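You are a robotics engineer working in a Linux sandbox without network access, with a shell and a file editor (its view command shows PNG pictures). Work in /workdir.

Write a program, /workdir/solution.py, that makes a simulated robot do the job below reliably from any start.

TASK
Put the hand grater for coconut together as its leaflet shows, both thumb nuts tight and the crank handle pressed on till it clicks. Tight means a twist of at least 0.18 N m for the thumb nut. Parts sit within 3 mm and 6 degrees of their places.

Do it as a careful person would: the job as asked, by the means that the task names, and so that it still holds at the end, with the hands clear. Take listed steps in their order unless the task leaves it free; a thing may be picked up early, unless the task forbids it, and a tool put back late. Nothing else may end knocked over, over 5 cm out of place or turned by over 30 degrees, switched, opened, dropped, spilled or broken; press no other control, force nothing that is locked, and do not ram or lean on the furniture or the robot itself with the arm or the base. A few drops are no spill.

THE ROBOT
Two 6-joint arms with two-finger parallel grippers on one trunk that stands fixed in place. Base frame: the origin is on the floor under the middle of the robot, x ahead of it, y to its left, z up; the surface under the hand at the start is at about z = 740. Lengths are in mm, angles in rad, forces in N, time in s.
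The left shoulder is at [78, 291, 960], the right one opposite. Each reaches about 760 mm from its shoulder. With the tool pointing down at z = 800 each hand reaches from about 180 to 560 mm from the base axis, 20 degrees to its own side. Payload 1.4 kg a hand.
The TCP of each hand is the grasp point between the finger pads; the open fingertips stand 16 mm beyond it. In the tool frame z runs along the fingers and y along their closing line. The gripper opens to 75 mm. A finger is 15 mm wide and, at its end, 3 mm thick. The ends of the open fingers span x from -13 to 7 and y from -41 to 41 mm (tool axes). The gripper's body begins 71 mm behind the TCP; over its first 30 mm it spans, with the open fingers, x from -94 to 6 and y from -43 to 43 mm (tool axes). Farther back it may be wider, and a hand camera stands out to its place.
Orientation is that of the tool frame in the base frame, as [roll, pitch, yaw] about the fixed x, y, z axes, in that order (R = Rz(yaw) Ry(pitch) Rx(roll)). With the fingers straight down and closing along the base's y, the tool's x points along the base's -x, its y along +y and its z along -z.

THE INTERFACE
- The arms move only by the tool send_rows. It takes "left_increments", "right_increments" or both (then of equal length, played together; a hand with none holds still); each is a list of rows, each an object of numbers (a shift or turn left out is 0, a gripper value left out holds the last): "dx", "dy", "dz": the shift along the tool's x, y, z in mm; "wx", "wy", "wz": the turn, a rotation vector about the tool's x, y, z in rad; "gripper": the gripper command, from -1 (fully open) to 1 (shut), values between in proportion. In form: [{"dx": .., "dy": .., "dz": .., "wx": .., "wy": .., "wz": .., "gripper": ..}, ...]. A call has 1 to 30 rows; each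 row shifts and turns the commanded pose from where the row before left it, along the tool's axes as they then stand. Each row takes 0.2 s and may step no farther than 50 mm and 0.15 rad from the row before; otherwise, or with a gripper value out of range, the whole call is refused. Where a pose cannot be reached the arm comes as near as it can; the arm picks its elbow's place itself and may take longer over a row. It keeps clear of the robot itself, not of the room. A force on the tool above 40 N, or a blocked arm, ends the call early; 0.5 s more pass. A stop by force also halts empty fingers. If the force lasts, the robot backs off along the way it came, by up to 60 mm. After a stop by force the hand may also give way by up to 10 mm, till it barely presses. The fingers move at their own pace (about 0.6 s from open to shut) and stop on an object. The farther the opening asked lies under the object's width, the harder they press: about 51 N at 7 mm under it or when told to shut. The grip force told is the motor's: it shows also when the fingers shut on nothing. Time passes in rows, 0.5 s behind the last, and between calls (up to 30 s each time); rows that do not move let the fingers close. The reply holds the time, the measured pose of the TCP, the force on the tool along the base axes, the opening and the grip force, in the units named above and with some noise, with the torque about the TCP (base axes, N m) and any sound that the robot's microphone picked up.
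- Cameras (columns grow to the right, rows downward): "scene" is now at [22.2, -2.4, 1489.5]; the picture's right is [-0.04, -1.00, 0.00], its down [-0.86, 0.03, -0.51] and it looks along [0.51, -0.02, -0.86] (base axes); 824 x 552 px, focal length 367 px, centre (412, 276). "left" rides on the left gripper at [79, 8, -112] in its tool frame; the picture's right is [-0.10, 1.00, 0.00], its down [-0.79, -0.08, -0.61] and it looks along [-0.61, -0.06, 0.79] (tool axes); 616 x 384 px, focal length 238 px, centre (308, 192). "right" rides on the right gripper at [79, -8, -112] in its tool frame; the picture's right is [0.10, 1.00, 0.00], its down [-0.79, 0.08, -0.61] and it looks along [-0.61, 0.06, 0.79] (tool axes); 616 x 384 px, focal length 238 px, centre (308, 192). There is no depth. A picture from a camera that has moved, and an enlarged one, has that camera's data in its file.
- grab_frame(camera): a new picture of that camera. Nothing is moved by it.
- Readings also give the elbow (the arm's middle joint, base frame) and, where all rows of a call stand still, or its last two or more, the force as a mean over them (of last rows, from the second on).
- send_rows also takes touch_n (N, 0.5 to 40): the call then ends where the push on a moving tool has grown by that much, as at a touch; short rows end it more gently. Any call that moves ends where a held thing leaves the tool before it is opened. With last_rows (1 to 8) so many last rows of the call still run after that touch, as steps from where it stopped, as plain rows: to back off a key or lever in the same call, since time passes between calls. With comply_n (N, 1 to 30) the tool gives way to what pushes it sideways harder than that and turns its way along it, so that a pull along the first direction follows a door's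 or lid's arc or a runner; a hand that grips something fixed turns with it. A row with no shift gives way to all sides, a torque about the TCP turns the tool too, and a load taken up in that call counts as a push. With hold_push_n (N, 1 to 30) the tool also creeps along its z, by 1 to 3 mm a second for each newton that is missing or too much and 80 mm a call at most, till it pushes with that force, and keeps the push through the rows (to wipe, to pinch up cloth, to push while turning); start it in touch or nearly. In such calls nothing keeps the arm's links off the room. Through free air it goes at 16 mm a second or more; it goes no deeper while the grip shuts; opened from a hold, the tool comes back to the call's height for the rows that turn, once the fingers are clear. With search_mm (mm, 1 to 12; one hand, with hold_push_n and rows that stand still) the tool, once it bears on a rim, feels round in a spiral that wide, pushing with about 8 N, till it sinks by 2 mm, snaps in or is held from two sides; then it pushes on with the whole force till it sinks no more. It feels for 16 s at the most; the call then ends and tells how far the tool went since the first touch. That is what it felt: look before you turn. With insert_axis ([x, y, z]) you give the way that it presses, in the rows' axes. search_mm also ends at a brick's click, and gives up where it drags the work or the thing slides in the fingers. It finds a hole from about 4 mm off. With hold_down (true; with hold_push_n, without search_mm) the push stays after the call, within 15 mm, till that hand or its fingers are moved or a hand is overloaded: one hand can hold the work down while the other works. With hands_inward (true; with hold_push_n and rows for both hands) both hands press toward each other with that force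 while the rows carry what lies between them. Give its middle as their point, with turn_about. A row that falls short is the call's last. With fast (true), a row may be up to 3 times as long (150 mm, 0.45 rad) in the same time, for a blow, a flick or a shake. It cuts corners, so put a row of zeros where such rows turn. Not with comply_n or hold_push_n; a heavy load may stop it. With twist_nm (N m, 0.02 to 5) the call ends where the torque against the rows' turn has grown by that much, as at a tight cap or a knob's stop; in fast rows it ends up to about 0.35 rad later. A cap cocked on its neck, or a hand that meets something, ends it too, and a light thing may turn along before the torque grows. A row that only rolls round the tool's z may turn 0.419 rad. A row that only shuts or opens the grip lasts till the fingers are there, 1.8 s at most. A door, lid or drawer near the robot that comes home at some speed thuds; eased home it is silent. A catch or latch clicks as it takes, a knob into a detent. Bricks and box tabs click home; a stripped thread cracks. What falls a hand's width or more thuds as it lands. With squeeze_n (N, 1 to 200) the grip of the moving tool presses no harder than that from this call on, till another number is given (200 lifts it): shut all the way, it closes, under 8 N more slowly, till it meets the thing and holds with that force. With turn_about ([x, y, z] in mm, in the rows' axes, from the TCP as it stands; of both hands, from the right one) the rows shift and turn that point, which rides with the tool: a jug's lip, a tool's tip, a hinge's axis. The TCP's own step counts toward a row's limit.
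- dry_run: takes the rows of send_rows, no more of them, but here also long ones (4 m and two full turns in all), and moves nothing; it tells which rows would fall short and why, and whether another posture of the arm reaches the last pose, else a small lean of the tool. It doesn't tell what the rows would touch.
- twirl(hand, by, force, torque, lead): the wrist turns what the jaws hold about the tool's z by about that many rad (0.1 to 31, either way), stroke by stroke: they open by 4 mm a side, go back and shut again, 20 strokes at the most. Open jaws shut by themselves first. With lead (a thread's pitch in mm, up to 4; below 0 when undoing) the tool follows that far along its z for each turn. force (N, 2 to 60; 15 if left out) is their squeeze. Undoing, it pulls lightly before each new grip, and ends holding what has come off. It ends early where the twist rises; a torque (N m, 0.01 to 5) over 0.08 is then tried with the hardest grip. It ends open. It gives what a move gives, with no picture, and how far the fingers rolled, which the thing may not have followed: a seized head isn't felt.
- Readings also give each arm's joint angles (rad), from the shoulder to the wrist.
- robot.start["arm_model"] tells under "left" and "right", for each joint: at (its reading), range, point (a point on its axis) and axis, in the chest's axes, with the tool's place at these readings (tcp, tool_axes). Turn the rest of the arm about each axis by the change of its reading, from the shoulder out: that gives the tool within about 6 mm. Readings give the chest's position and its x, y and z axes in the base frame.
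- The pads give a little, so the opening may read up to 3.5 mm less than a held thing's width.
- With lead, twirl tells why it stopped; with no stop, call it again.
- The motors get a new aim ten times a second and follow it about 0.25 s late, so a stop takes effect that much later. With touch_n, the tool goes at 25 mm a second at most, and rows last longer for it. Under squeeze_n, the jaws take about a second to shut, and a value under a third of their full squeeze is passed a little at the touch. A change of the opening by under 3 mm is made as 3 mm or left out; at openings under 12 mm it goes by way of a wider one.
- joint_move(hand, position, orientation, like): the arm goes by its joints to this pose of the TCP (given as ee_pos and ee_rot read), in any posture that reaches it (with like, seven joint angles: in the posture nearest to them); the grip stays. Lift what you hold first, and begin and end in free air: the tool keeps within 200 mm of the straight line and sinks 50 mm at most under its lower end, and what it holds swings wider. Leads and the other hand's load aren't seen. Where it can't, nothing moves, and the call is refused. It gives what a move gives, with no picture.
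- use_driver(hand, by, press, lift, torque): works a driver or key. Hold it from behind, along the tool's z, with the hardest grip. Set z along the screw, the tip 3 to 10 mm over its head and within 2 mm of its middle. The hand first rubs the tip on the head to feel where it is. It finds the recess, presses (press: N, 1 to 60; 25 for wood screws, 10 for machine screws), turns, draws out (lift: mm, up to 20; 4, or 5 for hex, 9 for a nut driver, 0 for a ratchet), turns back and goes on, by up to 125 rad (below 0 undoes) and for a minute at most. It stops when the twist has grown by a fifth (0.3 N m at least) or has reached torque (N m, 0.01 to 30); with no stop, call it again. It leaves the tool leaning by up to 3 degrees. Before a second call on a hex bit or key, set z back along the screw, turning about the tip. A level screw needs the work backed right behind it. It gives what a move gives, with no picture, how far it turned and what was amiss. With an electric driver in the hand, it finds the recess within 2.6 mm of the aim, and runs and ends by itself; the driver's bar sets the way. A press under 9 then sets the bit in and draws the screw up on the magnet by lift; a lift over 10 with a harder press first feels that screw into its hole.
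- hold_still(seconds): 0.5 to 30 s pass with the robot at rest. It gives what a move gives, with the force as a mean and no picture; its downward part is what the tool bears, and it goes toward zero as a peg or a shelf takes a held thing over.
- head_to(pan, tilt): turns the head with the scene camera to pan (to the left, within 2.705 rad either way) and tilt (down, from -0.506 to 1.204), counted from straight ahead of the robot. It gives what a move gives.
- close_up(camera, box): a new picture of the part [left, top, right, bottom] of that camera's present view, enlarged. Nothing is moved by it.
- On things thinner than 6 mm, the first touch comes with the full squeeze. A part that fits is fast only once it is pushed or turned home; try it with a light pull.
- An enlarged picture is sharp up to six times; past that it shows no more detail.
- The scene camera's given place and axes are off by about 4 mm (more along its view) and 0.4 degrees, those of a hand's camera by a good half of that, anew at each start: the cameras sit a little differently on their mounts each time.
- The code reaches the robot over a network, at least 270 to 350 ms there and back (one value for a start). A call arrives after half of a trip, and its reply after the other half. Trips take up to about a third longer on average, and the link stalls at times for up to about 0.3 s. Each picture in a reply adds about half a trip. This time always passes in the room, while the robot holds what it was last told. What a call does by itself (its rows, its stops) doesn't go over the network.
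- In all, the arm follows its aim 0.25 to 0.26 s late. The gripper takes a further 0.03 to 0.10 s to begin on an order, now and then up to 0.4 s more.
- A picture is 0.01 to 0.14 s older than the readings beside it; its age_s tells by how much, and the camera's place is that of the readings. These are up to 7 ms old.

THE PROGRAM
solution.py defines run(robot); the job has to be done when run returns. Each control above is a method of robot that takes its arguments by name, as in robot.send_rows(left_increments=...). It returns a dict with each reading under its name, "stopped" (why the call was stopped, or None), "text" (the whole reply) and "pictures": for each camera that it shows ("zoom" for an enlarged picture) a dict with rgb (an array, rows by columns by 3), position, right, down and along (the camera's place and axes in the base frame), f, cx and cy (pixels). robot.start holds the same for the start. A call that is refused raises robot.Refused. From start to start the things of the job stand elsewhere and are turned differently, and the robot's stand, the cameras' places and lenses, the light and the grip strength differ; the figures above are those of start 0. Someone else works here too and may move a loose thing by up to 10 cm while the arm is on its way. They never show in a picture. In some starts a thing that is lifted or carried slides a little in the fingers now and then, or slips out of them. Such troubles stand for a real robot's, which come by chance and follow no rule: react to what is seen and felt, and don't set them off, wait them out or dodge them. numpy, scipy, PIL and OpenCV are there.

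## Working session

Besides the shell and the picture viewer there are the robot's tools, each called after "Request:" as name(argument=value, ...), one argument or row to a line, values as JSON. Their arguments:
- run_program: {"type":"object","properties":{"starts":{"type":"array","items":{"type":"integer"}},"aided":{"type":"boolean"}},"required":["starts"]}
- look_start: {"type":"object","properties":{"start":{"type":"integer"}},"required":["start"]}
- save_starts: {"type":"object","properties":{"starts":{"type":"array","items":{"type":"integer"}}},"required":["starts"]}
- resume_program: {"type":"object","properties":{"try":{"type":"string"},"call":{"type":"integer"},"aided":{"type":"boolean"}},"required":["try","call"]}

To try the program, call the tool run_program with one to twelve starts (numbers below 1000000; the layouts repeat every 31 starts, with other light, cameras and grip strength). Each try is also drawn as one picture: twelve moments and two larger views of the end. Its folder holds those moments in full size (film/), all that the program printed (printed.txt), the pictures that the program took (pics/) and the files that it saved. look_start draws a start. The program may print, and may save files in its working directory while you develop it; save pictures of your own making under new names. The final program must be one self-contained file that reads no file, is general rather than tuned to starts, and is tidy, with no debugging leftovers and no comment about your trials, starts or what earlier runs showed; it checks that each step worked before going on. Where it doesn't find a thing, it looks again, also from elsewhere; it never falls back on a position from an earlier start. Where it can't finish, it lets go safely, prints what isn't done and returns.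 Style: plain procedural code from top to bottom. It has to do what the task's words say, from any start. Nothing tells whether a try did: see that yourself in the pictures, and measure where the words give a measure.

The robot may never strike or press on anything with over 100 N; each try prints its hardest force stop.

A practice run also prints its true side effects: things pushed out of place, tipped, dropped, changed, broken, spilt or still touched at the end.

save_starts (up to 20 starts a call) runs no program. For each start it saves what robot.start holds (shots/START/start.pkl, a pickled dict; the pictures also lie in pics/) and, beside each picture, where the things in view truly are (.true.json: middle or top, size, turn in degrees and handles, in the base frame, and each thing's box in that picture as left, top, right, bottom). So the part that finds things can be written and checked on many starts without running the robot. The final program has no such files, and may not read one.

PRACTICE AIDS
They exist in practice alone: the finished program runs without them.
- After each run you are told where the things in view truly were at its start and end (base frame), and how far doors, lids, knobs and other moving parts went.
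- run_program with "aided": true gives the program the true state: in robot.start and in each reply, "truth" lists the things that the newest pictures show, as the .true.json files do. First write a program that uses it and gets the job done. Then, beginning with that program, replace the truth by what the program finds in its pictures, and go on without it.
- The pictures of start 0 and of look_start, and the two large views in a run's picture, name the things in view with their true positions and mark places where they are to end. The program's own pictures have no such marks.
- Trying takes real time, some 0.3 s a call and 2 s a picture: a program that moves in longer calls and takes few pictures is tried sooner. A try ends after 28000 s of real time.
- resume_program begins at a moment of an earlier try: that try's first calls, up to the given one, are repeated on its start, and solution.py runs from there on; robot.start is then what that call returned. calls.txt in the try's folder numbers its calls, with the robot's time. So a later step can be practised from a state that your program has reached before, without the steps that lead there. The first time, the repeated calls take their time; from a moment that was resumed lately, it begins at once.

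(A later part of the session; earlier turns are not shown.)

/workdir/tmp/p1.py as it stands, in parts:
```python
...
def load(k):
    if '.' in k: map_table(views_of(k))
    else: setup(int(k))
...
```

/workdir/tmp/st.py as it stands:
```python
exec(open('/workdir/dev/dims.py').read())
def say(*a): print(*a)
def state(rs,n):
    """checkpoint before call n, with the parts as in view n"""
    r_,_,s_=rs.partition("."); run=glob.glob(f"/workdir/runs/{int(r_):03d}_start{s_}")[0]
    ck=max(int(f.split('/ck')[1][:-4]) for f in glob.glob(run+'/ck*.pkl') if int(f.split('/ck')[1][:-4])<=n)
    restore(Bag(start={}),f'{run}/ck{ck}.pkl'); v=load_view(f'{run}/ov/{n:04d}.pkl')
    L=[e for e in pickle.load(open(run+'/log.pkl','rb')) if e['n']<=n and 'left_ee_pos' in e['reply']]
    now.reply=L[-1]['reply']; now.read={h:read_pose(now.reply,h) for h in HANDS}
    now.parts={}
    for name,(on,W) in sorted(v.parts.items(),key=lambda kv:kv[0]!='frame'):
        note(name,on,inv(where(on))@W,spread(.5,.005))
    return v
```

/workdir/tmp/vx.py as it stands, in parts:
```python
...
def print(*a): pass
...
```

Request:
run_program(
  starts=[188,186,190,191,195,196,197,199,200,202,204,205],
  aided=false,
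)

```text
start 188: the program ran to its end; ended at 1499 s after 698 calls; force stops 0; side effects: none; picture: runs/057_start188/film.png
truly, at the start (base frame, mm): grater frame middle [545.0, 35.0, 812.0], turned 175.0 degrees; catch pan middle [365.0, 284.0, 758.0], turned -172.0 degrees; bearing block middle [422.0, 175.0, 762.0], turned 88.0 degrees; bearing block middle [312.0, 57.0, 762.0], turned 11.0 degrees; pinned roller middle [388.0, 56.0, 763.0], turned 180.0 degrees; feed hopper middle [563.0, 221.0, 765.0], turned -98.0 degrees; wooden pusher middle [465.0, -124.0, 781.0], turned 35.0 degrees; crank handle middle [340.0, -107.0, 753.0], turned 11.0 degrees; thumb nut middle [314.0, -34.0, 754.0], turned -9.0 degrees; thumb nut middle [442.0, -204.0, 754.0], turned -147.0 degrees; coconut milk brick middle [343.0, -320.0, 758.0], turned 2.0 degrees; pandan paste box middle [438.0, -315.0, 757.0], turned -87.0 degrees; shipping label middle [553.0, -310.0, 815.0], turned -90.0 degrees; flour box middle [363.0, -410.0, 760.0], turned 0.0 degrees; label feeder middle [579.0, -310.0, 777.0], turned -90.0 degrees
truly, at the end (base frame, mm): grater frame middle [425.0, 24.0, 812.0], turned 169.0 degrees; catch pan middle [425.0, 25.0, 776.0], turned 169.0 degrees; bearing block middle [365.0, 36.0, 844.0], turned -11.0 degrees; bearing block middle [484.0, 13.0, 844.0], turned 169.0 degrees; pinned roller middle [437.0, 23.0, 840.0], turned -101.0 degrees; feed hopper middle [425.0, 23.0, 893.0], turned 169.0 degrees; wooden pusher middle [425.0, 22.0, 915.0], turned -11.0 degrees; crank handle middle [547.0, 21.0, 858.0], turned 79.0 degrees; thumb nut middle [494.0, 66.0, 885.0], turned 161.0 degrees; thumb nut middle [355.0,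 -18.0, 885.0], turned 169.0 degrees; flour box middle [363.0, -410.0, 760.0], turned 0.0 degrees; brown carton left bottom flap middle [343.0, -565.0, 749.0], turned to 0.0 degrees (shut 90.0, open 0.0); brown carton front bottom flap middle [339.0, -600.0, 742.0], turned to 0.0 degrees (shut 90.0, open 0.0); coconut milk brick middle [343.0, -320.0, 758.0], turned 2.0 degrees; brown carton left wall middle [433.0, -565.0, 749.0], turned to 2.0 degrees (shut 90.0, open 0.0); brown carton middle [433.0, -600.0, 742.0], turned -90.0 degrees
truly, parts that move: brown carton left bottom flap turns from 90 (shut) to 0 (open) degrees: 0 at the start, 0 to 0 on the way, 0 at the end; brown carton front bottom flap turns from 90 (shut) to 0 (open) degrees: 0 at the start, 0 to 0 on the way, 0 at the end; brown carton left wall turns from 90 (shut) to 0 (open) degrees: 2 at the start, 2 to 2 on the way, 2 at the end; brown carton back bottom flap turns from 90 (shut) to 0 (open) degrees: 0 at the start, 0 to 0 on the way, 0 at the end
frame: the left camera does not find the nut 2
The grater is put together.

start 186: the program ran to its end; ended at 1282 s after 576 calls; force stops 0; side effects: none; picture: runs/057_start186/film.png
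truly, at the start (base frame, mm): grater frame middle [530.0, -22.0, 812.0], turned 92.0 degrees; catch pan middle [368.0, 225.0, 758.0], turned -90.0 degrees; bearing block middle [275.0, 215.0, 762.0], turned -5.0 degrees; bearing block middle [325.0, 140.0, 762.0], turned 84.0 degrees; pinned roller middle [394.0, 20.0, 763.0], turned 180.0 degrees; feed hopper middle [523.0, 172.0, 765.0], turned -88.0 degrees; wooden pusher middle [318.0, -29.0, 781.0], turned 83.0 degrees; crank handle middle [378.0, -194.0, 753.0], turned 6.0 degrees; thumb nut middle [497.0, -185.0, 754.0], turned -178.0 degrees; thumb nut middle [604.0, -232.0, 754.0], turned -161.0 degrees; coconut milk brick middle [343.0, -370.0, 758.0], turned 2.0 degrees; pandan paste box middle [438.0, -365.0, 757.0], turned -87.0 degrees; shipping label middle [553.0, -360.0, 815.0], turned -90.0 degrees; flour box middle [363.0, -460.0, 760.0], turned 0.0 degrees; label feeder middle [579.0, -360.0, 777.0], turned -90.0 degrees
truly, at the end (base frame, mm): grater frame middle [443.0, -15.0, 812.0], turned 97.0 degrees; catch pan middle [445.0, -16.0, 776.0], turned 98.0 degrees; bearing block middle [452.0, -75.0, 844.0], turned -82.0 degrees; pinned roller middle [445.0, -28.0, 840.0], turned -172.0 degrees; feed hopper middle [443.0, -15.0, 893.0], turned -82.0 degrees; wooden pusher middle [443.0, -14.0, 915.0], turned -82.0 degrees; crank handle middle [460.0, -134.0, 813.0], turned 8.0 degrees; thumb nut middle [381.0, 37.0, 885.0], turned -174.0 degrees; thumb nut middle [506.0, -67.0, 885.0], turned -123.0 degrees; flour box middle [363.0, -460.0, 760.0], turned 0.0 degrees; coconut milk brick middle [343.0, -370.0, 758.0], turned 2.0 degrees; brown carton left bottom flap middle [343.0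, -615.0, 749.0], turned to 0.0 degrees (shut 90.0, open 0.0); brown carton front bottom flap middle [339.0, -650.0, 742.0], turned to 0.0 degrees (shut 90.0, open 0.0); pandan paste box middle [438.0, -365.0, 757.0], turned -87.0 degrees; brown carton left wall middle [433.0, -615.0, 749.0], turned to 2.0 degrees (shut 90.0, open 0.0); brown carton middle [433.0, -650.0, 742.0], turned -90.0 degrees
truly, parts that move: brown carton left bottom flap turns from 90 (shut) to 0 (open) degrees: 0 at the start, 0 to 0 on the way, 0 at the end; brown carton front bottom flap turns from 90 (shut) to 0 (open) degrees: 0 at the start, 0 to 0 on the way, 0 at the end; brown carton left wall turns from 90 (shut) to 0 (open) degrees: 2 at the start, 2 to 2 on the way, 2 at the end
block 2: the right camera does not find the block 2
The grater is put together.

start 190: the program ran to its end; ended at 1190 s after 547 calls; force stops 0; side effects: none; picture: runs/057_start190/film.png
truly, at the start (base frame, mm): grater frame middle [551.0, -235.0, 812.0], turned -90.0 degrees; catch pan middle [345.0, -13.0, 758.0], turned 84.0 degrees; bearing block middle [302.0, -106.0, 762.0], turned 96.0 degrees; bearing block middle [350.0, -297.0, 762.0], turned -176.0 degrees; pinned roller middle [415.0, -227.0, 763.0], turned -176.0 degrees; feed hopper middle [538.0, -32.0, 765.0], turned -172.0 degrees; wooden pusher middle [463.0, -446.0, 781.0], turned -94.0 degrees; crank handle middle [366.0, -415.0, 753.0], turned -1.0 degrees; thumb nut middle [325.0, -168.0, 754.0], turned 88.0 degrees; thumb nut middle [334.0, -519.0, 754.0], turned 137.0 degrees; coconut milk brick middle [343.0, -620.0, 758.0], turned 2.0 degrees; pandan paste box middle [438.0, -615.0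, 757.0], turned -87.0 degrees
truly, at the end (base frame, mm): grater frame middle [489.0, -224.0, 812.0], turned -83.0 degrees; catch pan middle [490.0, -224.0, 776.0], turned 97.0 degrees; bearing block middle [497.0, -283.0, 844.0], turned 98.0 degrees; bearing block middle [481.0, -163.0, 844.0], turned -82.0 degrees; pinned roller middle [490.0, -237.0, 840.0], turned -172.0 degrees; feed hopper middle [488.0, -223.0, 893.0], turned -83.0 degrees; wooden pusher middle [487.0, -224.0, 915.0], turned -83.0 degrees; crank handle middle [505.0, -343.0, 813.0], turned 8.0 degrees; thumb nut middle [426.0, -171.0, 885.0], turned 49.0 degrees; thumb nut middle [551.0, -276.0, 885.0], turned 175.0 degrees; coconut milk brick middle [343.0, -620.0, 758.0], turned 2.0 degrees; pandan paste box middle [438.0, -615.0, 757.0], turned -87.0 degrees; flour box middle [363.0, -710.0, 760.0], turned 0.0 degrees; shipping label middle [553.0, -610.0, 815.0], turned -90.0 degrees
truly, parts that move: brown carton left bottom flap turns from 90 (shut) to 0 (open) degrees: 0 at the start, 0 to 0 on the way, 0 at the end
The grater is put together.

start 191: the program ran to its end; ended at 1384 s after 628 calls; force stops 0; side effects: none; picture: runs/057_start191/film.png
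truly, at the start (base frame, mm): grater frame middle [534.0, -2.0, 812.0], turned -98.0 degrees; catch pan middle [352.0, 279.0, 758.0], turned -90.0 degrees; bearing block middle [294.0, 158.0, 762.0], turned 2.0 degrees; bearing block middle [297.0, 78.0, 762.0], turned -101.0 degrees; pinned roller middle [394.0, 70.0, 763.0], turned 180.0 degrees; feed hopper middle [569.0, 247.0, 765.0], turned -89.0 degrees; wooden pusher middle [610.0, -165.0, 781.0], turned -84.0 degrees; crank handle middle [415.0, -208.0, 753.0], turned -20.0 degrees; thumb nut middle [462.0, 175.0, 754.0], turned -105.0 degrees; thumb nut middle [360.0, -103.0, 754.0], turned 7.0 degrees; coconut milk brick middle [343.0, -320.0, 758.0], turned 2.0 degrees; pandan paste box middle [438.0, -315.0, 757.0], turned -87.0 degrees; shipping label middle [553.0, -310.0, 815.0], turned -90.0 degrees; flour box middle [363.0, -410.0, 760.0], turned 0.0 degrees; label feeder middle [579.0, -310.0, 777.0], turned -90.0 degrees
truly, at the end (base frame, mm): grater frame middle [445.0, -8.0, 812.0], turned -102.0 degrees; catch pan middle [445.0, -8.0, 776.0], turned -102.0 degrees; bearing block middle [432.0, -67.0, 844.0], turned -102.0 degrees; pinned roller middle [442.0, -21.0, 840.0], turned 168.0 degrees; feed hopper middle [445.0, -7.0, 893.0], turned -102.0 degrees; wooden pusher middle [445.0, -6.0, 915.0], turned -102.0 degrees; crank handle middle [420.0, -126.0, 813.0], turned -12.0 degrees; thumb nut middle [404.0, 62.0, 885.0], turned 16.0 degrees; thumb nut middle [486.0, -78.0, 885.0], turned -82.0 degrees; flour box middle [363.0, -410.0, 760.0], turned 0.0 degrees; brown carton left bottom flap middle [343.0, -565.0, 749.0], turned to 0.0 degrees (shut 90.0, open 0.0); brown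 carton front bottom flap middle [339.0, -600.0, 742.0], turned to 0.0 degrees (shut 90.0, open 0.0); coconut milk brick middle [343.0, -320.0, 758.0], turned 2.0 degrees; brown carton left wall middle [433.0, -565.0, 749.0], turned to 2.0 degrees (shut 90.0, open 0.0); brown carton middle [433.0, -600.0, 742.0], turned -90.0 degrees; pandan paste box middle [438.0, -315.0, 757.0], turned -87.0 degrees
truly, parts that move: brown carton left bottom flap turns from 90 (shut) to 0 (open) degrees: 0 at the start, 0 to 0 on the way, 0 at the end; brown carton front bottom flap turns from 90 (shut) to 0 (open) degrees: 0 at the start, 0 to 0 on the way, 0 at the end; brown carton left wall turns from 90 (shut) to 0 (open) degrees: 2 at the start, 2 to 2 on the way, 2 at the end
The grater is put together.

start 195: the program ran to its end; ended at 1215 s after 541 calls; force stops 0; side effects: none; picture: runs/057_start195/film.png
truly, at the start (base frame, mm): grater frame middle [494.0, -94.0, 812.0], turned -100.0 degrees; catch pan middle [338.0, 222.0, 758.0], turned -89.0 degrees; bearing block middle [247.0, 129.0, 762.0], turned 28.0 degrees; bearing block middle [261.0, -42.0, 762.0], turned -161.0 degrees; pinned roller middle [338.0, 50.0, 763.0], turned 171.0 degrees; feed hopper middle [513.0, 147.0, 765.0], turned 70.0 degrees; wooden pusher middle [325.0, -267.0, 781.0], turned -4.0 degrees; crank handle middle [274.0, -177.0, 753.0], turned -4.0 degrees; thumb nut middle [360.0, -139.0, 754.0], turned -140.0 degrees; thumb nut middle [468.0, -267.0, 754.0], turned 69.0 degrees; coconut milk brick middle [293.0, -370.0, 758.0], turned 2.0 degrees; pandan paste box middle [388.0, -365.0, 757.0], turned -87.0 degrees; shipping label middle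 [503.0, -360.0, 815.0], turned -90.0 degrees; flour box middle [313.0, -460.0, 760.0], turned 0.0 degrees; label feeder middle [529.0, -360.0, 777.0], turned -90.0 degrees
truly, at the end (base frame, mm): grater frame middle [494.0, -94.0, 812.0], turned -100.0 degrees; catch pan middle [492.0, -94.0, 776.0], turned -100.0 degrees; bearing block middle [505.0, -34.0, 844.0], turned -100.0 degrees; bearing block middle [483.0, -154.0, 844.0], turned 80.0 degrees; pinned roller middle [491.0, -107.0, 840.0], turned 170.0 degrees; feed hopper middle [494.0, -93.0, 893.0], turned 79.0 degrees; wooden pusher middle [494.0, -93.0, 915.0], turned 79.0 degrees; crank handle middle [473.0, -212.0, 813.0], turned -10.0 degrees; thumb nut middle [450.0, -25.0, 885.0], turned -124.0 degrees; thumb nut middle [537.0, -163.0, 885.0], turned 115.0 degrees; flour box middle [313.0, -460.0, 760.0], turned 0.0 degrees; coconut milk brick middle [293.0, -370.0, 758.0], turned 2.0 degrees; brown carton left bottom flap middle [293.0, -615.0, 749.0], turned to 0.0 degrees (shut 90.0, open 0.0); pandan paste box middle [388.0, -365.0, 757.0], turned -87.0 degrees; brown carton front bottom flap middle [289.0, -650.0, 742.0], turned to 0.0 degrees (shut 90.0, open 0.0); brown carton left wall middle [383.0, -615.0, 749.0], turned to 2.0 degrees (shut 90.0, open 0.0)
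truly, parts that move: brown carton left bottom flap turns from 90 (shut) to 0 (open) degrees: 0 at the start, 0 to 0 on the way, 0 at the end; brown carton front bottom flap turns from 90 (shut) to 0 (open) degrees: 0 at the start, 0 to 0 on the way, 0 at the end; brown carton left wall turns from 90 (shut) to 0 (open) degrees: 2 at the start, 2 to 2 on the way, 2 at the end; brown carton left top flap turns from 90 (shut) to 0 (open) degrees: 0 at the start, 0 to 0 on the way, 0 at the end
The grater is put together.

start 196: the program ran to its end; ended at 1185 s after 574 calls; force stops 0; side effects: none; picture: runs/057_start196/film.png
truly, at the start (base frame, mm): grater frame middle [480.0, 383.0, 812.0], turned -48.0 degrees; catch pan middle [177.0, 438.0, 758.0], turned -36.0 degrees; bearing block middle [210.0, 308.0, 762.0], turned -63.0 degrees; bearing block middle [315.0, 164.0, 762.0], turned 134.0 degrees; pinned roller middle [345.0, 305.0, 763.0], turned -141.0 degrees; feed hopper middle [344.0, 526.0, 765.0], turned -140.0 degrees; wooden pusher middle [523.0, 196.0, 781.0], turned -42.0 degrees; crank handle middle [410.0, 125.0, 753.0], turned 22.0 degrees; thumb nut middle [489.0, 74.0, 754.0], turned -6.0 degrees; thumb nut middle [560.0, 77.0, 754.0], turned 131.0 degrees; coconut milk brick middle [575.0, -19.0, 758.0], turned 47.0 degrees; grater leaflet middle [623.0, 544.0, 873.0], turned -45.0 degrees; pandan paste box middle [639.0, 52.0, 757.0], turned -42.0 degrees; flour box middle [653.0, -69.0, 760.0], turned 45.0 degrees
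truly, at the end (base frame, mm): grater frame middle [480.0, 383.0, 812.0], turned -48.0 degrees; catch pan middle [479.0, 383.0, 776.0], turned 134.0 degrees; bearing block middle [439.0, 428.0, 844.0], turned 132.0 degrees; pinned roller middle [489.0, 374.0, 840.0], turned -138.0 degrees; feed hopper middle [479.0, 383.0, 893.0], turned 132.0 degrees; wooden pusher middle [478.0, 383.0, 915.0], turned -48.0 degrees; crank handle middle [559.0, 292.0, 813.0], turned -138.0 degrees; thumb nut middle [561.0, 375.0, 885.0], turned 18.0 degrees; thumb nut middle [399.0, 391.0, 885.0], turned 126.0 degrees
truly, parts that move: brown carton left bottom flap turns from 90 (shut) to 0 (open) degrees: 0 at the start, 0 to 0 on the way, 0 at the end; brown carton front bottom flap turns from 90 (shut) to 0 (open) degrees: 0 at the start, 0 to 0 on the way, 0 at the end; light switch rocker turns from -7 (shut) to 7 (open) degrees: 7 at the start, 7 to 7 on the way, 7 at the end; brown carton left wall turns from 90 (shut) to 0 (open) degrees: 2 at the start, 2 to 2 on the way, 2 at the end
pusher: the left arm stopped: stopped in row 7 (left hand): the held thing left the tool; the commanded pose is now the measured one
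The grater is put together.

start 197: the program ran to its end; ended at 1246 s after 567 calls; force stops 0; side effects: none; picture: runs/057_start197/film.png
truly, at the start (base frame, mm): grater frame middle [555.0, 57.0, 812.0], turned -92.0 degrees; catch pan middle [356.0, 252.0, 758.0], turned -104.0 degrees; bearing block middle [320.0, -10.0, 762.0], turned 32.0 degrees; bearing block middle [305.0, 87.0, 762.0], turned -131.0 degrees; pinned roller middle [402.0, 62.0, 763.0], turned -175.0 degrees; feed hopper middle [560.0, 258.0, 765.0], turned -94.0 degrees; wooden pusher middle [608.0, -140.0, 781.0], turned -115.0 degrees; crank handle middle [326.0, -102.0, 753.0], turned -8.0 degrees; thumb nut middle [524.0, -144.0, 754.0], turned -103.0 degrees; thumb nut middle [344.0, -188.0, 754.0], turned -74.0 degrees; coconut milk brick middle [343.0, -320.0, 758.0], turned 2.0 degrees; pandan paste box middle [438.0, -315.0, 757.0], turned -87.0 degrees; flour box middle [363.0, -410.0, 760.0], turned 0.0 degrees; shipping label middle [553.0, -310.0, 815.0], turned -90.0 degrees; label feeder middle [579.0, -310.0, 777.0], turned -90.0 degrees
truly, at the end (base frame, mm): grater frame middle [415.0, 18.0, 812.0], turned -96.0 degrees; catch pan middle [414.0, 19.0, 776.0], turned 83.0 degrees; bearing block middle [422.0, 78.0, 844.0], turned 84.0 degrees; bearing block middle [409.0, -41.0, 844.0], turned 84.0 degrees; pinned roller middle [413.0, 5.0, 840.0], turned 174.0 degrees; feed hopper middle [415.0, 19.0, 893.0], turned -96.0 degrees; wooden pusher middle [415.0, 19.0, 915.0], turned -97.0 degrees; crank handle middle [403.0, -102.0, 813.0], turned -6.0 degrees; thumb nut middle [367.0, 84.0, 885.0], turned -113.0 degrees; thumb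 nut middle [463.0, -47.0, 885.0], turned -161.0 degrees; flour box middle [363.0, -410.0, 760.0], turned 0.0 degrees; brown carton left bottom flap middle [343.0, -565.0, 749.0], turned to 0.0 degrees (shut 90.0, open 0.0); brown carton front bottom flap middle [339.0, -600.0, 742.0], turned to 0.0 degrees (shut 90.0, open 0.0); coconut milk brick middle [343.0, -320.0, 758.0], turned 2.0 degrees; brown carton left wall middle [433.0, -565.0, 749.0], turned to 2.0 degrees (shut 90.0, open 0.0); brown carton middle [433.0, -600.0, 742.0], turned -90.0 degrees
truly, parts that move: brown carton left bottom flap turns from 90 (shut) to 0 (open) degrees: 0 at the start, 0 to 0 on the way, 0 at the end; brown carton front bottom flap turns from 90 (shut) to 0 (open) degrees: 0 at the start, 0 to 0 on the way, 0 at the end; brown carton left wall turns from 90 (shut) to 0 (open) degrees: 2 at the start, 2 to 2 on the way, 2 at the end
The grater is put together.

start 199: the program ran to its end; ended at 1280 s after 586 calls; force stops 0; side effects: none; picture: runs/057_start199/film.png
truly, at the start (base frame, mm): grater frame middle [546.0, -24.0, 812.0], turned -91.0 degrees; catch pan middle [385.0, 170.0, 758.0], turned -83.0 degrees; bearing block middle [300.0, 67.0, 762.0], turned 49.0 degrees; bearing block middle [303.0, -12.0, 762.0], turned -36.0 degrees; pinned roller middle [411.0, -50.0, 763.0], turned 176.0 degrees; feed hopper middle [544.0, 173.0, 765.0], turned -90.0 degrees; wooden pusher middle [535.0, -252.0, 781.0], turned 167.0 degrees; crank handle middle [335.0, -229.0, 753.0], turned 20.0 degrees; thumb nut middle [546.0, -170.0, 754.0], turned 0.0 degrees; thumb nut middle [446.0, -312.0, 754.0], turned -73.0 degrees; coconut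 milk brick middle [343.0, -420.0, 758.0], turned 2.0 degrees; pandan paste box middle [438.0, -415.0, 757.0], turned -87.0 degrees; shipping label middle [553.0, -410.0, 815.0], turned -90.0 degrees; flour box middle [363.0, -510.0, 760.0], turned 0.0 degrees; label feeder middle [579.0, -410.0, 777.0], turned -90.0 degrees
truly, at the end (base frame, mm): grater frame middle [427.0, -23.0, 812.0], turned -85.0 degrees; catch pan middle [426.0, -23.0, 776.0], turned -84.0 degrees; bearing block middle [433.0, -83.0, 844.0], turned -85.0 degrees; bearing block middle [421.0, 38.0, 844.0], turned 95.0 degrees; pinned roller middle [428.0, -36.0, 840.0], turned -175.0 degrees; feed hopper middle [426.0, -22.0, 893.0], turned -84.0 degrees; wooden pusher middle [425.0, -22.0, 915.0], turned 96.0 degrees; crank handle middle [437.0, -143.0, 813.0], turned -175.0 degrees; thumb nut middle [366.0, 32.0, 885.0], turned 19.0 degrees; thumb nut middle [487.0, -78.0, 885.0], turned -25.0 degrees; coconut milk brick middle [343.0, -420.0, 758.0], turned 2.0 degrees; flour box middle [363.0, -510.0, 760.0], turned 0.0 degrees; pandan paste box middle [438.0, -415.0, 757.0], turned -87.0 degrees; brown carton left bottom flap middle [343.0, -665.0, 749.0], turned to 0.0 degrees (shut 90.0, open 0.0); brown carton front bottom flap middle [339.0, -700.0, 742.0], turned to 0.0 degrees (shut 90.0, open 0.0); brown carton left wall middle [433.0, -665.0, 749.0], turned to 2.0 degrees (shut 90.0, open 0.0)
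truly, parts that move: brown carton left bottom flap turns from 90 (shut) to 0 (open) degrees: 0 at the start, 0 to 0 on the way, 0 at the end; brown carton front bottom flap turns from 90 (shut) to 0 (open) degrees: 0 at the start, 0 to 0 on the way, 0 at the end; brown carton left wall turns from 90 (shut) to 0 (open) degrees: 2 at the start, 2 to 2 on the way, 2 at the end; brown carton left top flap turns from 90 (shut) to 0 (open) degrees: 0 at the start, 0 to 0 on the way, 0 at the end
The grater is put together.

start 200: the program ran to its end; ended at 1170 s after 558 calls; force stops 0; side effects: none; picture: runs/057_start200/film.png
truly, at the start (base frame, mm): grater frame middle [482.0, 214.0, 812.0], turned -94.0 degrees; catch pan middle [310.0, 425.0, 758.0], turned -119.0 degrees; bearing block middle [264.0, 319.0, 762.0], turned -84.0 degrees; bearing block middle [255.0, 257.0, 762.0], turned -37.0 degrees; pinned roller middle [336.0, 237.0, 763.0], turned -179.0 degrees; feed hopper middle [506.0, 408.0, 765.0], turned -91.0 degrees; wooden pusher middle [542.0, -11.0, 781.0], turned -83.0 degrees; crank handle middle [305.0, 53.0, 753.0], turned -25.0 degrees; thumb nut middle [441.0, 29.0, 754.0], turned 30.0 degrees; thumb nut middle [272.0, 181.0, 754.0], turned -81.0 degrees; coconut milk brick middle [293.0, -170.0, 758.0], turned 2.0 degrees; pandan paste box middle [388.0, -165.0, 757.0], turned -87.0 degrees; shipping label middle [503.0, -160.0, 815.0], turned -90.0 degrees; flour box middle [313.0, -260.0, 760.0], turned 0.0 degrees; label feeder middle [529.0, -160.0, 777.0], turned -90.0 degrees; grater leaflet middle [696.0, 255.0, 873.0], turned -87.0 degrees
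truly, at the end (base frame, mm): grater frame middle [482.0, 214.0, 812.0], turned -94.0 degrees; catch pan middle [481.0, 214.0, 776.0], turned 85.0 degrees; bearing block middle [485.0, 275.0, 844.0], turned -93.0 degrees; pinned roller middle [480.0, 201.0, 840.0], turned 177.0 degrees; feed hopper middle [482.0, 213.0, 893.0], turned -94.0 degrees; wooden pusher middle [482.0, 213.0, 915.0], turned -93.0 degrees; crank handle middle [475.0, 94.0, 813.0], turned -3.0 degrees; thumb nut middle [430.0, 278.0, 885.0], turned -138.0 degrees; thumb nut middle [533.0, 151.0, 885.0], turned -38.0 degrees; brown carton left bottom flap middle [293.0, -415.0, 749.0], turned to 0.0 degrees (shut 90.0, open 0.0); brown carton front bottom flap middle [289.0, -450.0, 742.0], turned to 0.0 degrees (shut 90.0, open 0.0); brown carton back bottom flap middle [289.0, -620.0, 752.0], turned to 0.0 degrees (shut 90.0, open 0.0); brown carton left wall middle [383.0, -415.0, 749.0], turned to 2.0 degrees (shut 90.0, open 0.0); flour box middle [313.0, -260.0, 760.0], turned 0.0 degrees; brown carton back wall middle [383.0, -620.0, 752.0], turned to 178.0 degrees (shut 90.0, open 0.0); brown carton left top flap middle [473.0, -415.0, 749.0], turned to 0.0 degrees (shut 90.0, open 0.0)
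truly, parts that move: brown carton left bottom flap turns from 90 (shut) to 0 (open) degrees: 0 at the start, 0 to 0 on the way, 0 at the end; brown carton front bottom flap turns from 90 (shut) to 0 (open) degrees: 0 at the start, 0 to 0 on the way, 0 at the end; brown carton left wall turns from 90 (shut) to 0 (open) degrees: 2 at the start, 2 to 2 on the way, 2 at the end; brown carton back wall turns from 90 (shut) to 0 (open) degrees: 178 at the start, 178 to 178 on the way, 178 at the end; brown carton back bottom flap turns from 90 (shut) to 0 (open) degrees: 0 at the start, 0 to 0 on the way, 0 at the end; brown carton left top flap turns from 90 (shut) to 0 (open) degrees: 0 at the start, 0 to 0 on the way, 0 at the end; brown carton front top flap turns from 90 (shut) to 0 (open) degrees: 0 at the start, 0 to 0 on the way, 0 at the end
block 2: the left camera does not find the block 2
block 2: the left camera does not find the block 2
hopper: the left camera does not find the hopper
hopper: the left arm stopped: stopped in row 1 (left hand): the held thing left the tool; the commanded pose is now the measured one
The grater is put together.

start 202: the program ran to its end; ended at 1574 s after 758 calls; force stops 0; side effects: none; picture: runs/057_start202/film.png
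truly, at the start (base frame, mm): grater frame middle [501.0, 196.0, 812.0], turned -89.0 degrees; catch pan middle [321.0, 431.0, 758.0], turned -97.0 degrees; bearing block middle [269.0, 333.0, 762.0], turned -54.0 degrees; bearing block middle [254.0, 210.0, 762.0], turned -52.0 degrees; pinned roller middle [356.0, 244.0, 763.0], turned 169.0 degrees; feed hopper middle [513.0, 395.0, 765.0], turned -89.0 degrees; wooden pusher middle [315.0, -60.0, 781.0], turned -92.0 degrees; crank handle middle [280.0, 53.0, 753.0], turned -40.0 degrees; thumb nut middle [409.0, 3.0, 754.0], turned 145.0 degrees; thumb nut middle [541.0, -4.0, 754.0], turned -174.0 degrees; coconut milk brick middle [293.0, -170.0, 758.0], turned 2.0 degrees; pandan paste box middle [388.0, -165.0, 757.0], turned -87.0 degrees; shipping label middle [503.0, -160.0, 815.0], turned -90.0 degrees; flour box middle [313.0, -260.0, 760.0], turned 0.0 degrees; label feeder middle [529.0, -160.0, 777.0], turned -90.0 degrees
truly, at the end (base frame, mm): grater frame middle [452.0, 186.0, 812.0], turned -95.0 degrees; catch pan middle [452.0, 186.0, 776.0], turned 85.0 degrees; bearing block middle [447.0, 126.0, 844.0], turned -95.0 degrees; pinned roller middle [451.0, 173.0, 840.0], turned 175.0 degrees; feed hopper middle [453.0, 185.0, 893.0], turned -95.0 degrees; wooden pusher middle [454.0, 185.0, 915.0], turned 86.0 degrees; crank handle middle [438.0, 67.0, 813.0], turned 175.0 degrees; thumb nut middle [402.0, 250.0, 885.0], turned 124.0 degrees; thumb nut middle [502.0, 122.0, 885.0], turned 148.0 degrees; brown carton left bottom flap middle [293.0, -415.0, 749.0], turned to 0.0 degrees (shut 90.0, open 0.0); brown carton front bottom flap middle [289.0, -450.0, 742.0], turned to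 0.0 degrees (shut 90.0, open 0.0); brown carton back bottom flap middle [289.0, -620.0, 752.0], turned to 0.0 degrees (shut 90.0, open 0.0); brown carton left wall middle [383.0, -415.0, 749.0], turned to 2.0 degrees (shut 90.0, open 0.0); brown carton middle [383.0, -450.0, 742.0], turned -90.0 degrees; brown carton back wall middle [383.0, -620.0, 752.0], turned to 178.0 degrees (shut 90.0, open 0.0); flour box middle [313.0, -260.0, 760.0], turned 0.0 degrees
truly, parts that move: brown carton front bottom flap turns from 90 (shut) to 0 (open) degrees: 0 at the start, 0 to 0 on the way, 0 at the end; brown carton left bottom flap turns from 90 (shut) to 0 (open) degrees: 0 at the start, 0 to 0 on the way, 0 at the end; brown carton back bottom flap turns from 90 (shut) to 0 (open) degrees: 0 at the start, 0 to 0 on the way, 0 at the end; brown carton left wall turns from 90 (shut) to 0 (open) degrees: 2 at the start, 2 to 2 on the way, 2 at the end; brown carton left top flap turns from 90 (shut) to 0 (open) degrees: 0 at the start, 0 to 0 on the way, 0 at the end; brown carton front top flap turns from 90 (shut) to 0 (open) degrees: 0 at the start, 0 to 0 on the way, 0 at the end; brown carton back wall turns from 90 (shut) to 0 (open) degrees: 178 at the start, 178 to 178 on the way, 178 at the end
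frame: the left arm stopped: stopped in row 5 (left hand): the held thing left the tool; the commanded pose is now the measured one
hopper: the left arm stopped: stopped in row 3 (left hand): the held thing left the tool; the commanded pose is now the measured one
pusher: the left arm stopped: stopped in row 15 (left hand): the held thing left the tool; the commanded pose is now the measured one
pusher: the left hand meets something on its way to the pusher
pusher: the left hand meets something on its way to the pusher
pusher: the left hand meets something on its way to the pusher
pusher: the left hand meets something on its way to the pusher
The grater is put together.

start 204: the program ran to its end; ended at 1133 s after 523 calls; force stops 0; side effects: none; picture: runs/057_start204/film.png
truly, at the start (base frame, mm): grater frame middle [523.0, 260.0, 812.0], turned -90.0 degrees; catch pan middle [383.0, 463.0, 758.0], turned -8.0 degrees; bearing block middle [304.0, 317.0, 762.0], turned -26.0 degrees; bearing block middle [294.0, 208.0, 762.0], turned 4.0 degrees; pinned roller middle [375.0, 261.0, 763.0], turned -176.0 degrees; feed hopper middle [566.0, 445.0, 765.0], turned 0.0 degrees; wooden pusher middle [516.0, 17.0, 781.0], turned -81.0 degrees; crank handle middle [314.0, 94.0, 753.0], turned 0.0 degrees; thumb nut middle [419.0, 104.0, 754.0], turned -135.0 degrees; thumb nut middle [354.0, -28.0, 754.0], turned -119.0 degrees; coconut milk brick middle [343.0, -120.0, 758.0], turned 2.0 degrees; pandan paste box middle [438.0, -115.0, 757.0], turned -87.0 degrees; flour box middle [363.0, -210.0, 760.0], turned 0.0 degrees; shipping label middle [553.0, -110.0, 815.0], turned -90.0 degrees; label feeder middle [579.0, -110.0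, 777.0], turned -90.0 degrees; brown carton left bottom flap middle [343.0, -365.0, 749.0], turned to 0.0 degrees (shut 90.0, open 0.0)
truly, at the end (base frame, mm): grater frame middle [473.0, 250.0, 812.0], turned -95.0 degrees; catch pan middle [474.0, 250.0, 776.0], turned -97.0 degrees; bearing block middle [468.0, 189.0, 844.0], turned -95.0 degrees; bearing block middle [479.0, 310.0, 844.0], turned 85.0 degrees; pinned roller middle [472.0, 237.0, 840.0], turned 175.0 degrees; feed hopper middle [473.0, 249.0, 893.0], turned -96.0 degrees; wooden pusher middle [472.0, 249.0, 915.0], turned -95.0 degrees; crank handle middle [463.0, 129.0, 813.0], turned -5.0 degrees; thumb nut middle [523.0, 185.0, 885.0], turned -130.0 degrees; thumb nut middle [424.0, 314.0, 885.0], turned -100.0 degrees; brown carton back bottom flap middle [339.0, -570.0, 752.0], turned to 0.0 degrees (shut 90.0, open 0.0); brown carton front bottom flap middle [339.0, -400.0, 742.0], turned to 0.0 degrees (shut 90.0, open 0.0); brown carton left bottom flap middle [343.0, -365.0, 749.0], turned to 0.0 degrees (shut 90.0, open 0.0); brown carton back wall middle [433.0, -570.0, 752.0], turned to 178.0 degrees (shut 90.0, open 0.0); brown carton middle [433.0, -400.0, 742.0], turned -90.0 degrees; brown carton left wall middle [433.0, -365.0, 749.0], turned to 2.0 degrees (shut 90.0, open 0.0)
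truly, parts that move: brown carton left bottom flap turns from 90 (shut) to 0 (open) degrees: 0 at the start, 0 to 0 on the way, 0 at the end; brown carton front bottom flap turns from 90 (shut) to 0 (open) degrees: 0 at the start, 0 to 0 on the way, 0 at the end; brown carton left wall turns from 90 (shut) to 0 (open) degrees: 2 at the start, 2 to 2 on the way, 2 at the end; brown carton back wall turns from 90 (shut) to 0 (open) degrees: 178 at the start, 178 to 178 on the way, 178 at the end; brown carton back bottom flap turns from 90 (shut) to 0 (open) degrees: 0 at the start, 0 to 0 on the way, 0 at the end; brown carton left top flap turns from 90 (shut) to 0 (open) degrees: 0 at the start, 0 to 0 on the way, 0 at the end; brown carton front top flap turns from 90 (shut) to 0 (open) degrees: 0 at the start, 0 to 0 on the way, 0 at the end
The grater is put together.

start 205: the program ran to its end; ended at 1092 s after 505 calls; force stops 0; side effects: none; picture: runs/057_start205/film.png
truly, at the start (base frame, mm): grater frame middle [550.0, -76.0, 812.0], turned 82.0 degrees; catch pan middle [340.0, 177.0, 758.0], turned -89.0 degrees; bearing block middle [403.0, 63.0, 762.0], turned 110.0 degrees; bearing block middle [313.0, -52.0, 762.0], turned 31.0 degrees; pinned roller middle [384.0, -77.0, 763.0], turned 177.0 degrees; feed hopper middle [564.0, 178.0, 765.0], turned -82.0 degrees; wooden pusher middle [575.0, -260.0, 781.0], turned 89.0 degrees; crank handle middle [388.0, -288.0, 753.0], turned -5.0 degrees; thumb nut middle [289.0, -222.0, 754.0], turned -166.0 degrees; thumb nut middle [423.0, -218.0, 754.0], turned -172.0 degrees; coconut milk brick middle [343.0, -420.0, 758.0], turned 2.0 degrees; pandan paste box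 middle [438.0, -415.0, 757.0], turned -87.0 degrees; shipping label middle [553.0, -410.0, 815.0], turned -90.0 degrees; flour box middle [363.0, -510.0, 760.0], turned 0.0 degrees; label feeder middle [579.0, -410.0, 777.0], turned -90.0 degrees
truly, at the end (base frame, mm): grater frame middle [485.0, -90.0, 812.0], turned 77.0 degrees; catch pan middle [485.0, -90.0, 776.0], turned -103.0 degrees; bearing block middle [472.0, -148.0, 844.0], turned 77.0 degrees; bearing block middle [498.0, -31.0, 844.0], turned -103.0 degrees; pinned roller middle [482.0, -102.0, 840.0], turned 167.0 degrees; feed hopper middle [485.0, -90.0, 893.0], turned -103.0 degrees; wooden pusher middle [485.0, -89.0, 915.0], turned 77.0 degrees; crank handle middle [459.0, -207.0, 813.0], turned -12.0 degrees; thumb nut middle [445.0, -19.0, 885.0], turned -151.0 degrees; thumb nut middle [525.0, -160.0, 885.0], turned 142.0 degrees; coconut milk brick middle [343.0, -420.0, 758.0], turned 2.0 degrees; flour box middle [363.0, -510.0, 760.0], turned 0.0 degrees; pandan paste box middle [438.0, -415.0, 757.0], turned -87.0 degrees; brown carton left bottom flap middle [343.0, -665.0, 749.0], turned to 0.0 degrees (shut 90.0, open 0.0); brown carton front bottom flap middle [339.0, -700.0, 742.0], turned to 0.0 degrees (shut 90.0, open 0.0); brown carton left wall middle [433.0, -665.0, 749.0], turned to 2.0 degrees (shut 90.0, open 0.0)
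truly, parts that move: brown carton left bottom flap turns from 90 (shut) to 0 (open) degrees: 0 at the start, 0 to 0 on the way, 0 at the end; brown carton front bottom flap turns from 90 (shut) to 0 (open) degrees: 0 at the start, 0 to 0 on the way, 0 at the end; brown carton left wall turns from 90 (shut) to 0 (open) degrees: 2 at the start, 2 to 2 on the way, 2 at the end; brown carton left top flap turns from 90 (shut) to 0 (open) degrees: 0 at the start, 0 to 0 on the way, 0 at the end
The grater is put together.
```

```bash
cd /workdir; cp -r src tmp/src_057; grep -n "TROUBLE" runs/057_start202/dbg.txt | cut -c1-120; cat > tmp/t6.py <<'E'
exec(open('/workdir/tmp/st.py').read())
truth={188:((0,-1),(0,-1)),186:((0,0),(0,1)),190:((-1,1),(-1,-1)),191:((0,1),(0,1)),195:((0,1),(0,0)),196:((-1,0),(-1,0)),197:((0,1),(0,0)),199:((-1,1),(-1,0)),200:((0,-1),(0,0)),202:((1,-1),(1,0)),204:((0,-1),(-1,0)),205:((0,0),(0,1))}
for s,(h,p) in truth.items():
    run=f'/workdir/runs/057_start{s}'; f=sorted(glob.glob(run+'/ov/*.pkl'))[-1]; P=pickle.load(open(f,'rb'))['parts']
    print(s,'hop',(P['hopper'][1]-P['frame'][1])[:2,3].round(1),h,'pus',(P['pusher'][1]-P['hopper'][1])[:2,3].round(1),p,sum('centre' in l for l in open(run+'/dbg.txt')))
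E
python tmp/t6.py
```

```text
177:[140|220] TROUBLE frame the left arm stopped: stopped in row 5 (left hand): the held thing left the tool; the comman
402:[313|517] TROUBLE hopper the left arm stopped: stopped in row 3 (left hand): the held thing left the tool; the comma
717:[579|1203] TROUBLE pusher the left arm stopped: stopped in row 15 (left hand): the held thing left the tool; the com
802:[648|1341] TROUBLE pusher the left hand meets something on its way to the pusher 
814:[657|1357] TROUBLE pusher the left hand meets something on its way to the pusher 
826:[666|1378] TROUBLE pusher the left hand meets something on its way to the pusher 
838:[675|1401] TROUBLE pusher the left hand meets something on its way to the pusher 
188 hop [ 0.5 -2.1] (0, -1) pus [-0.1 -0.3] (0, -1) 3
186 hop [-0.7 -0.4] (0, 0) pus [-0.5  0.4] (0, 1) 3
190 hop [-1.4 -0.6] (-1, 1) pus [-0.1 -0.6] (-1, -1) 2
191 hop [0.6 0.3] (0, 1) pus [-0.8  0.7] (0, 1) 3
195 hop [-0.2  0.3] (0, 1) pus [-0.   0.5] (0, 0) 3
196 hop [-1.6 -0.8] (-1, 0) pus [-0.9  0. ] (-1, 0) 3
197 hop [-0.3  0.1] (0, 1) pus [-0.4  0.1] (0, 0) 2
199 hop [-0.8 -0.2] (-1, 1) pus [-0.1  0.6] (-1, 0) 3
200 hop [ 0.7 -1.1] (0, -1) pus [-0.1 -0.4] (0, 0) 3
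202 hop [-0.9 -0.3] (1, -1) pus [ 0.7 -0.4] (1, 0) 2
204 hop [-0.7 -0.6] (0, -1) pus [-0.5  0.1] (-1, 0) 1
205 hop [-0.4  0.1] (0, 0) pus [-0.1  0.8] (0, 1) 2
```

```bash
cd /workdir; dev/d.sh 57.202 570 70 'PICK|FETCH|MOVE|TROUBLE|sighting|STOP|SHOVE|touch|confirm' | cut -c1-190 | awk 'NR<6 || !/sighting/'; dev/d.sh 57.202 640 16 | cut -c1-210; sed -n '/^def pick/,/^def let_go/p' src/m7_handle.py; sed -n '/^def ease_in_air/,/^def /p' src/m5_motion.py
```

```text
[579|1203] rows left 18} pos [349.1 219.6 1011.1] F [-1.5 0.2 -1.4] M [0.04 -0.01 0.02] w 0.0 g 27.4 STOP stopped in row 15 (left hand): the held thing left the tool; the commanded pose is n
[579|1203] TROUBLE pusher the left arm stopped: stopped in row 15 (left hand): the held thing left the tool; the commanded pose is now the measured one 
[583|1209] sighting pusher 0.55 [257.34 244. -1.57] [83.6 0. 0.]
[584|1209] sighting pusher 0 [260.34 232.53 2.97] [0. 81.8 0.]
[587|1219] sighting pusher 0 [277. -155. 0.] [0. 0. 0.]
[640|1323] confirm pusher 0.56
[640|1323] MOVE pusher left 6.61 [0. 0.52 28.93 1.01 -1.01 1.32] [340. 425.84 0.]
[648|1341] TROUBLE pusher the left hand meets something on its way to the pusher 
[650|1344] MOVE pusher left 7.41 [0. 0.52 28.93 1.01 -1.01 1.32] [340. 425.84 0.]
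[657|1357] TROUBLE pusher the left hand meets something on its way to the pusher 
[659|1360] MOVE pusher left 8.21 [0. 0.52 28.93 1.01 -1.01 1.32] [340. 425.84 0.]
[666|1378] TROUBLE pusher the left hand meets something on its way to the pusher 
[668|1382] MOVE pusher left 9.01 [0. 0.52 28.93 1.01 -1.01 1.32] [340. 425.84 0.]
[675|1401] TROUBLE pusher the left hand meets something on its way to the pusher 
[677|1404] SHOVE pusher left 7.8 [32.5 -56.29 0.] [203.17 297.95 762.97 0.75 -2.79 0.1]
[699|1458] confirm pusher 0.66
[699|1458] MOVE pusher left 7.57 [0. -0.17 28.99 1.27 -1.27 1.17] [300. 194.16 3.14]
[640|1323] confirm pusher 0.56
[640|1323] view left missing [] unsure []
[640|1323] MOVE pusher left 6.61 [0. 0.52 28.93 1.01 -1.01 1.32] [340. 425.84 0.]
[647|1337] reach 52 [0.39 1.12 0.88] [0.02 0.07 0.]
[648|1341] TROUBLE pusher the left hand meets something on its way to the pusher 
[650|1344] MOVE pusher left 7.41 [0. 0.52 28.93 1.01 -1.01 1.32] [340. 425.84 0.]
[656|1353] reach 52 [0.48 -0.95 -0.51] [0.07 0.04 -0.04]
[657|1357] TROUBLE pusher the left hand meets something on its way to the pusher 
[659|1360] MOVE pusher left 8.21 [0. 0.52 28.93 1.01 -1.01 1.32] [340. 425.84 0.]
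[665|1374] reach 52 [-0.34 0.57 -0.26] [-0.02 -0.01 -0.19]
[666|1378] TROUBLE pusher the left hand meets something on its way to the pusher 
[668|1382] MOVE pusher left 9.01 [0. 0.52 28.93 1.01 -1.01 1.32] [340. 425.84 0.]
[674|1397] reach 52 [-0.16 0.77 0.25] [0.11 -0.01 0.24]
[675|1401] TROUBLE pusher the left hand meets something on its way to the pusher 
[677|1404] SHOVE pusher left 7.8 [32.5 -56.29 0.] [203.17 297.95 762.97 0.75 -2.79 0.1]
[688|1433] sighting pusher 0.59 [263.95 201.01 -1.75] [83.6 0. 0.]
def pick(hand, name, grip):
    reach_for(hand, name, grip)
    T = twist(untwist(inv(tool(hand)) @ where(name) @ grip.T) * (1, 0, 1, 0, 1, 0)) @ inv(grip.T)
    set_grip(hand, 0, squeeze_n=200)
    if not max(grip.width - 4.5, EMPTY) < opening_of(hand) < grip.width + 3:
        raise Trouble(f'the fingers did not close well on the {name}')
    now.grip[hand], now.picked_at[hand], now.bare_sag[hand] = grip, tool(hand), Bag(**vars(now.sag[hand]))
    note(name, hand, T, grip_spread(T, 1.5, .035))
    under_platform = off_platform(apply(where(name), now.parts[name].shape.dots) + UP * 35).min() < 6
    now.way_back[hand] = now.lifted_to[hand] = shifted(tool(hand), (90, 0, 12) if under_platform else UP * 35)
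    if under_platform:
        slide(hand, shifted(tool(hand), UP * 12), step=8.)
    slide(hand, now.way_back[hand], step=15.)
    must_see(hand, name)
    now.failed.pop()


def let_go(hand, on):
def ease_in_air(hand, T, step=25.):
    """As ease, where nothing should be touched: what the joints then lack of their order is their sag."""
    ease(hand, T, step=step)
    if not touching(hand):
        sag, order = now.sag[hand], now.order[hand]
        sag.by = sag.by + (read_joints(hand) - order - sag.by) * min(1, .5 + 1.5 * norm(order - sag.at))
        sag.at = order


def set_grip(hand, opening, **options):
```

```bash
cd /workdir; sed -n '/^def reach_for/,/^def pick/p' src/m7_handle.py; sed -n 795,802p runs/057_start202/dbg.txt | cut -c1-220; sed -n '/^def bad_luck/,/^def /p' src/m6_plan.py; python dev/ov1.py 57.202 640,647 1
```

```text
def reach_for(hand, name, grip):
    """Bring the open fingers round a part; before they come near it, look and correct till they are in line."""
    def ahead(back):
        return backed(where(name) @ grip.T, back)

    mouth = clear_of(name, ahead(0), grip.width)
    far = room_behind(hand, ahead(0), grip.opening, obstacles([name]), AHEAD, mouth + 10)
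    back = mouth = min(mouth, far)
    park(other(hand))
    set_fingers(hand, grip.opening)
    now.failed.append((hand, ahead(0)))
    if hover(hand, ahead(far)):
        must_see(hand, name)
    approach(hand, ahead(far))
    must_see(hand, name)
    for _ in range(5):
        ease_in_air(hand, ahead(back))
        must_see(hand, name)
        off = untwist(inv(tool(hand)) @ ahead(mouth))
        say('reach', mouth, off[:3], off[3:] / DEG)
        back = mouth + 20 * touching(hand)
        if back == mouth and abs(off[1]) < (grip.opening - grip.width) / 6 and norm(off[:3]) < 6:
            break
    if back == mouth:
        ease(hand, ahead(0), step=12., shake=.6)
    if touching(hand) and gap(tool(hand), ahead(0))[0] > 7:
        raise Trouble(f'the {hand} hand meets something on its way to the {name}')


def pick(hand, name, grip):
[643|1332] look left ('pusher',) ok=True f=710 1.2s corr 1.4mm 0.48deg pus 192/73/96/1.1
[644|1334] send_rows {'left_increments': 3} pos [249.7 243.4 837.7] F [-0.5 -0.2  0.8] M [-0.03  0.01 -0.03] w 74.8 g 0.1  left joints allow a turn about the tool's z of: [2.269, -1.92]
[645|1334] look left ('pusher',) ok=True f=545 1.8s corr 0.7mm 0.24deg pus 199/69/94/1.3
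[646|1337] send_rows {'left_increments': 9} pos [244.3 245.  827.4] F [-0.1 -1.1  0.6] M [ 0.    0.01 -0.03] w 74.8 g 0.0  left joints allow a turn about the tool's z of: [2.269, -1.92] the left forearm leant on somethin
[647|1337] look left ('pusher',) ok=True f=528 1.8s corr 0.2mm 0.11deg pus 200/71/96/0.7
[647|1337] reach 52 [0.39 1.12 0.88] [0.02 0.07 0.  ]
[648|1341] send_rows {'left_increments': 13} pos [255.3 240.6 790.1] F [-1.5 -0.1  4.7] M [-0.02 -0.05  0.  ] w 74.8 g 0.0  left joints allow a turn about the tool's z of: [2.094, -1.92] the left forearm leant on somethi
[648|1341] TROUBLE pusher the left hand meets something on its way to the pusher 
def bad_luck(hand, T):
    """A cost for each time that a try with the tool near T has failed; endless for two, while other ways are left."""
    count = sum(hand == tried and gap(T, S) @ np.array([1, 100]) < 50 for tried, S in now.failed)
    return .8 * count if count < 2 + 5 * now.daring else np.inf


def put_poses(goal, grip):Traceback (most recent call last):
  File "/workdir/dev/ov1.py", line 5, in <module>
    v=load_view(f'{run}/ov/{int(n):04d}.pkl'); s=float(sys.argv[3]) if len(sys.argv)>3 else 1.5
  File "<string>", line 5, in load_view
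FileNotFoundError: [Errno 2] No such file or directory: '/workdir/runs/057_start202/ov/0640.pkl'
```

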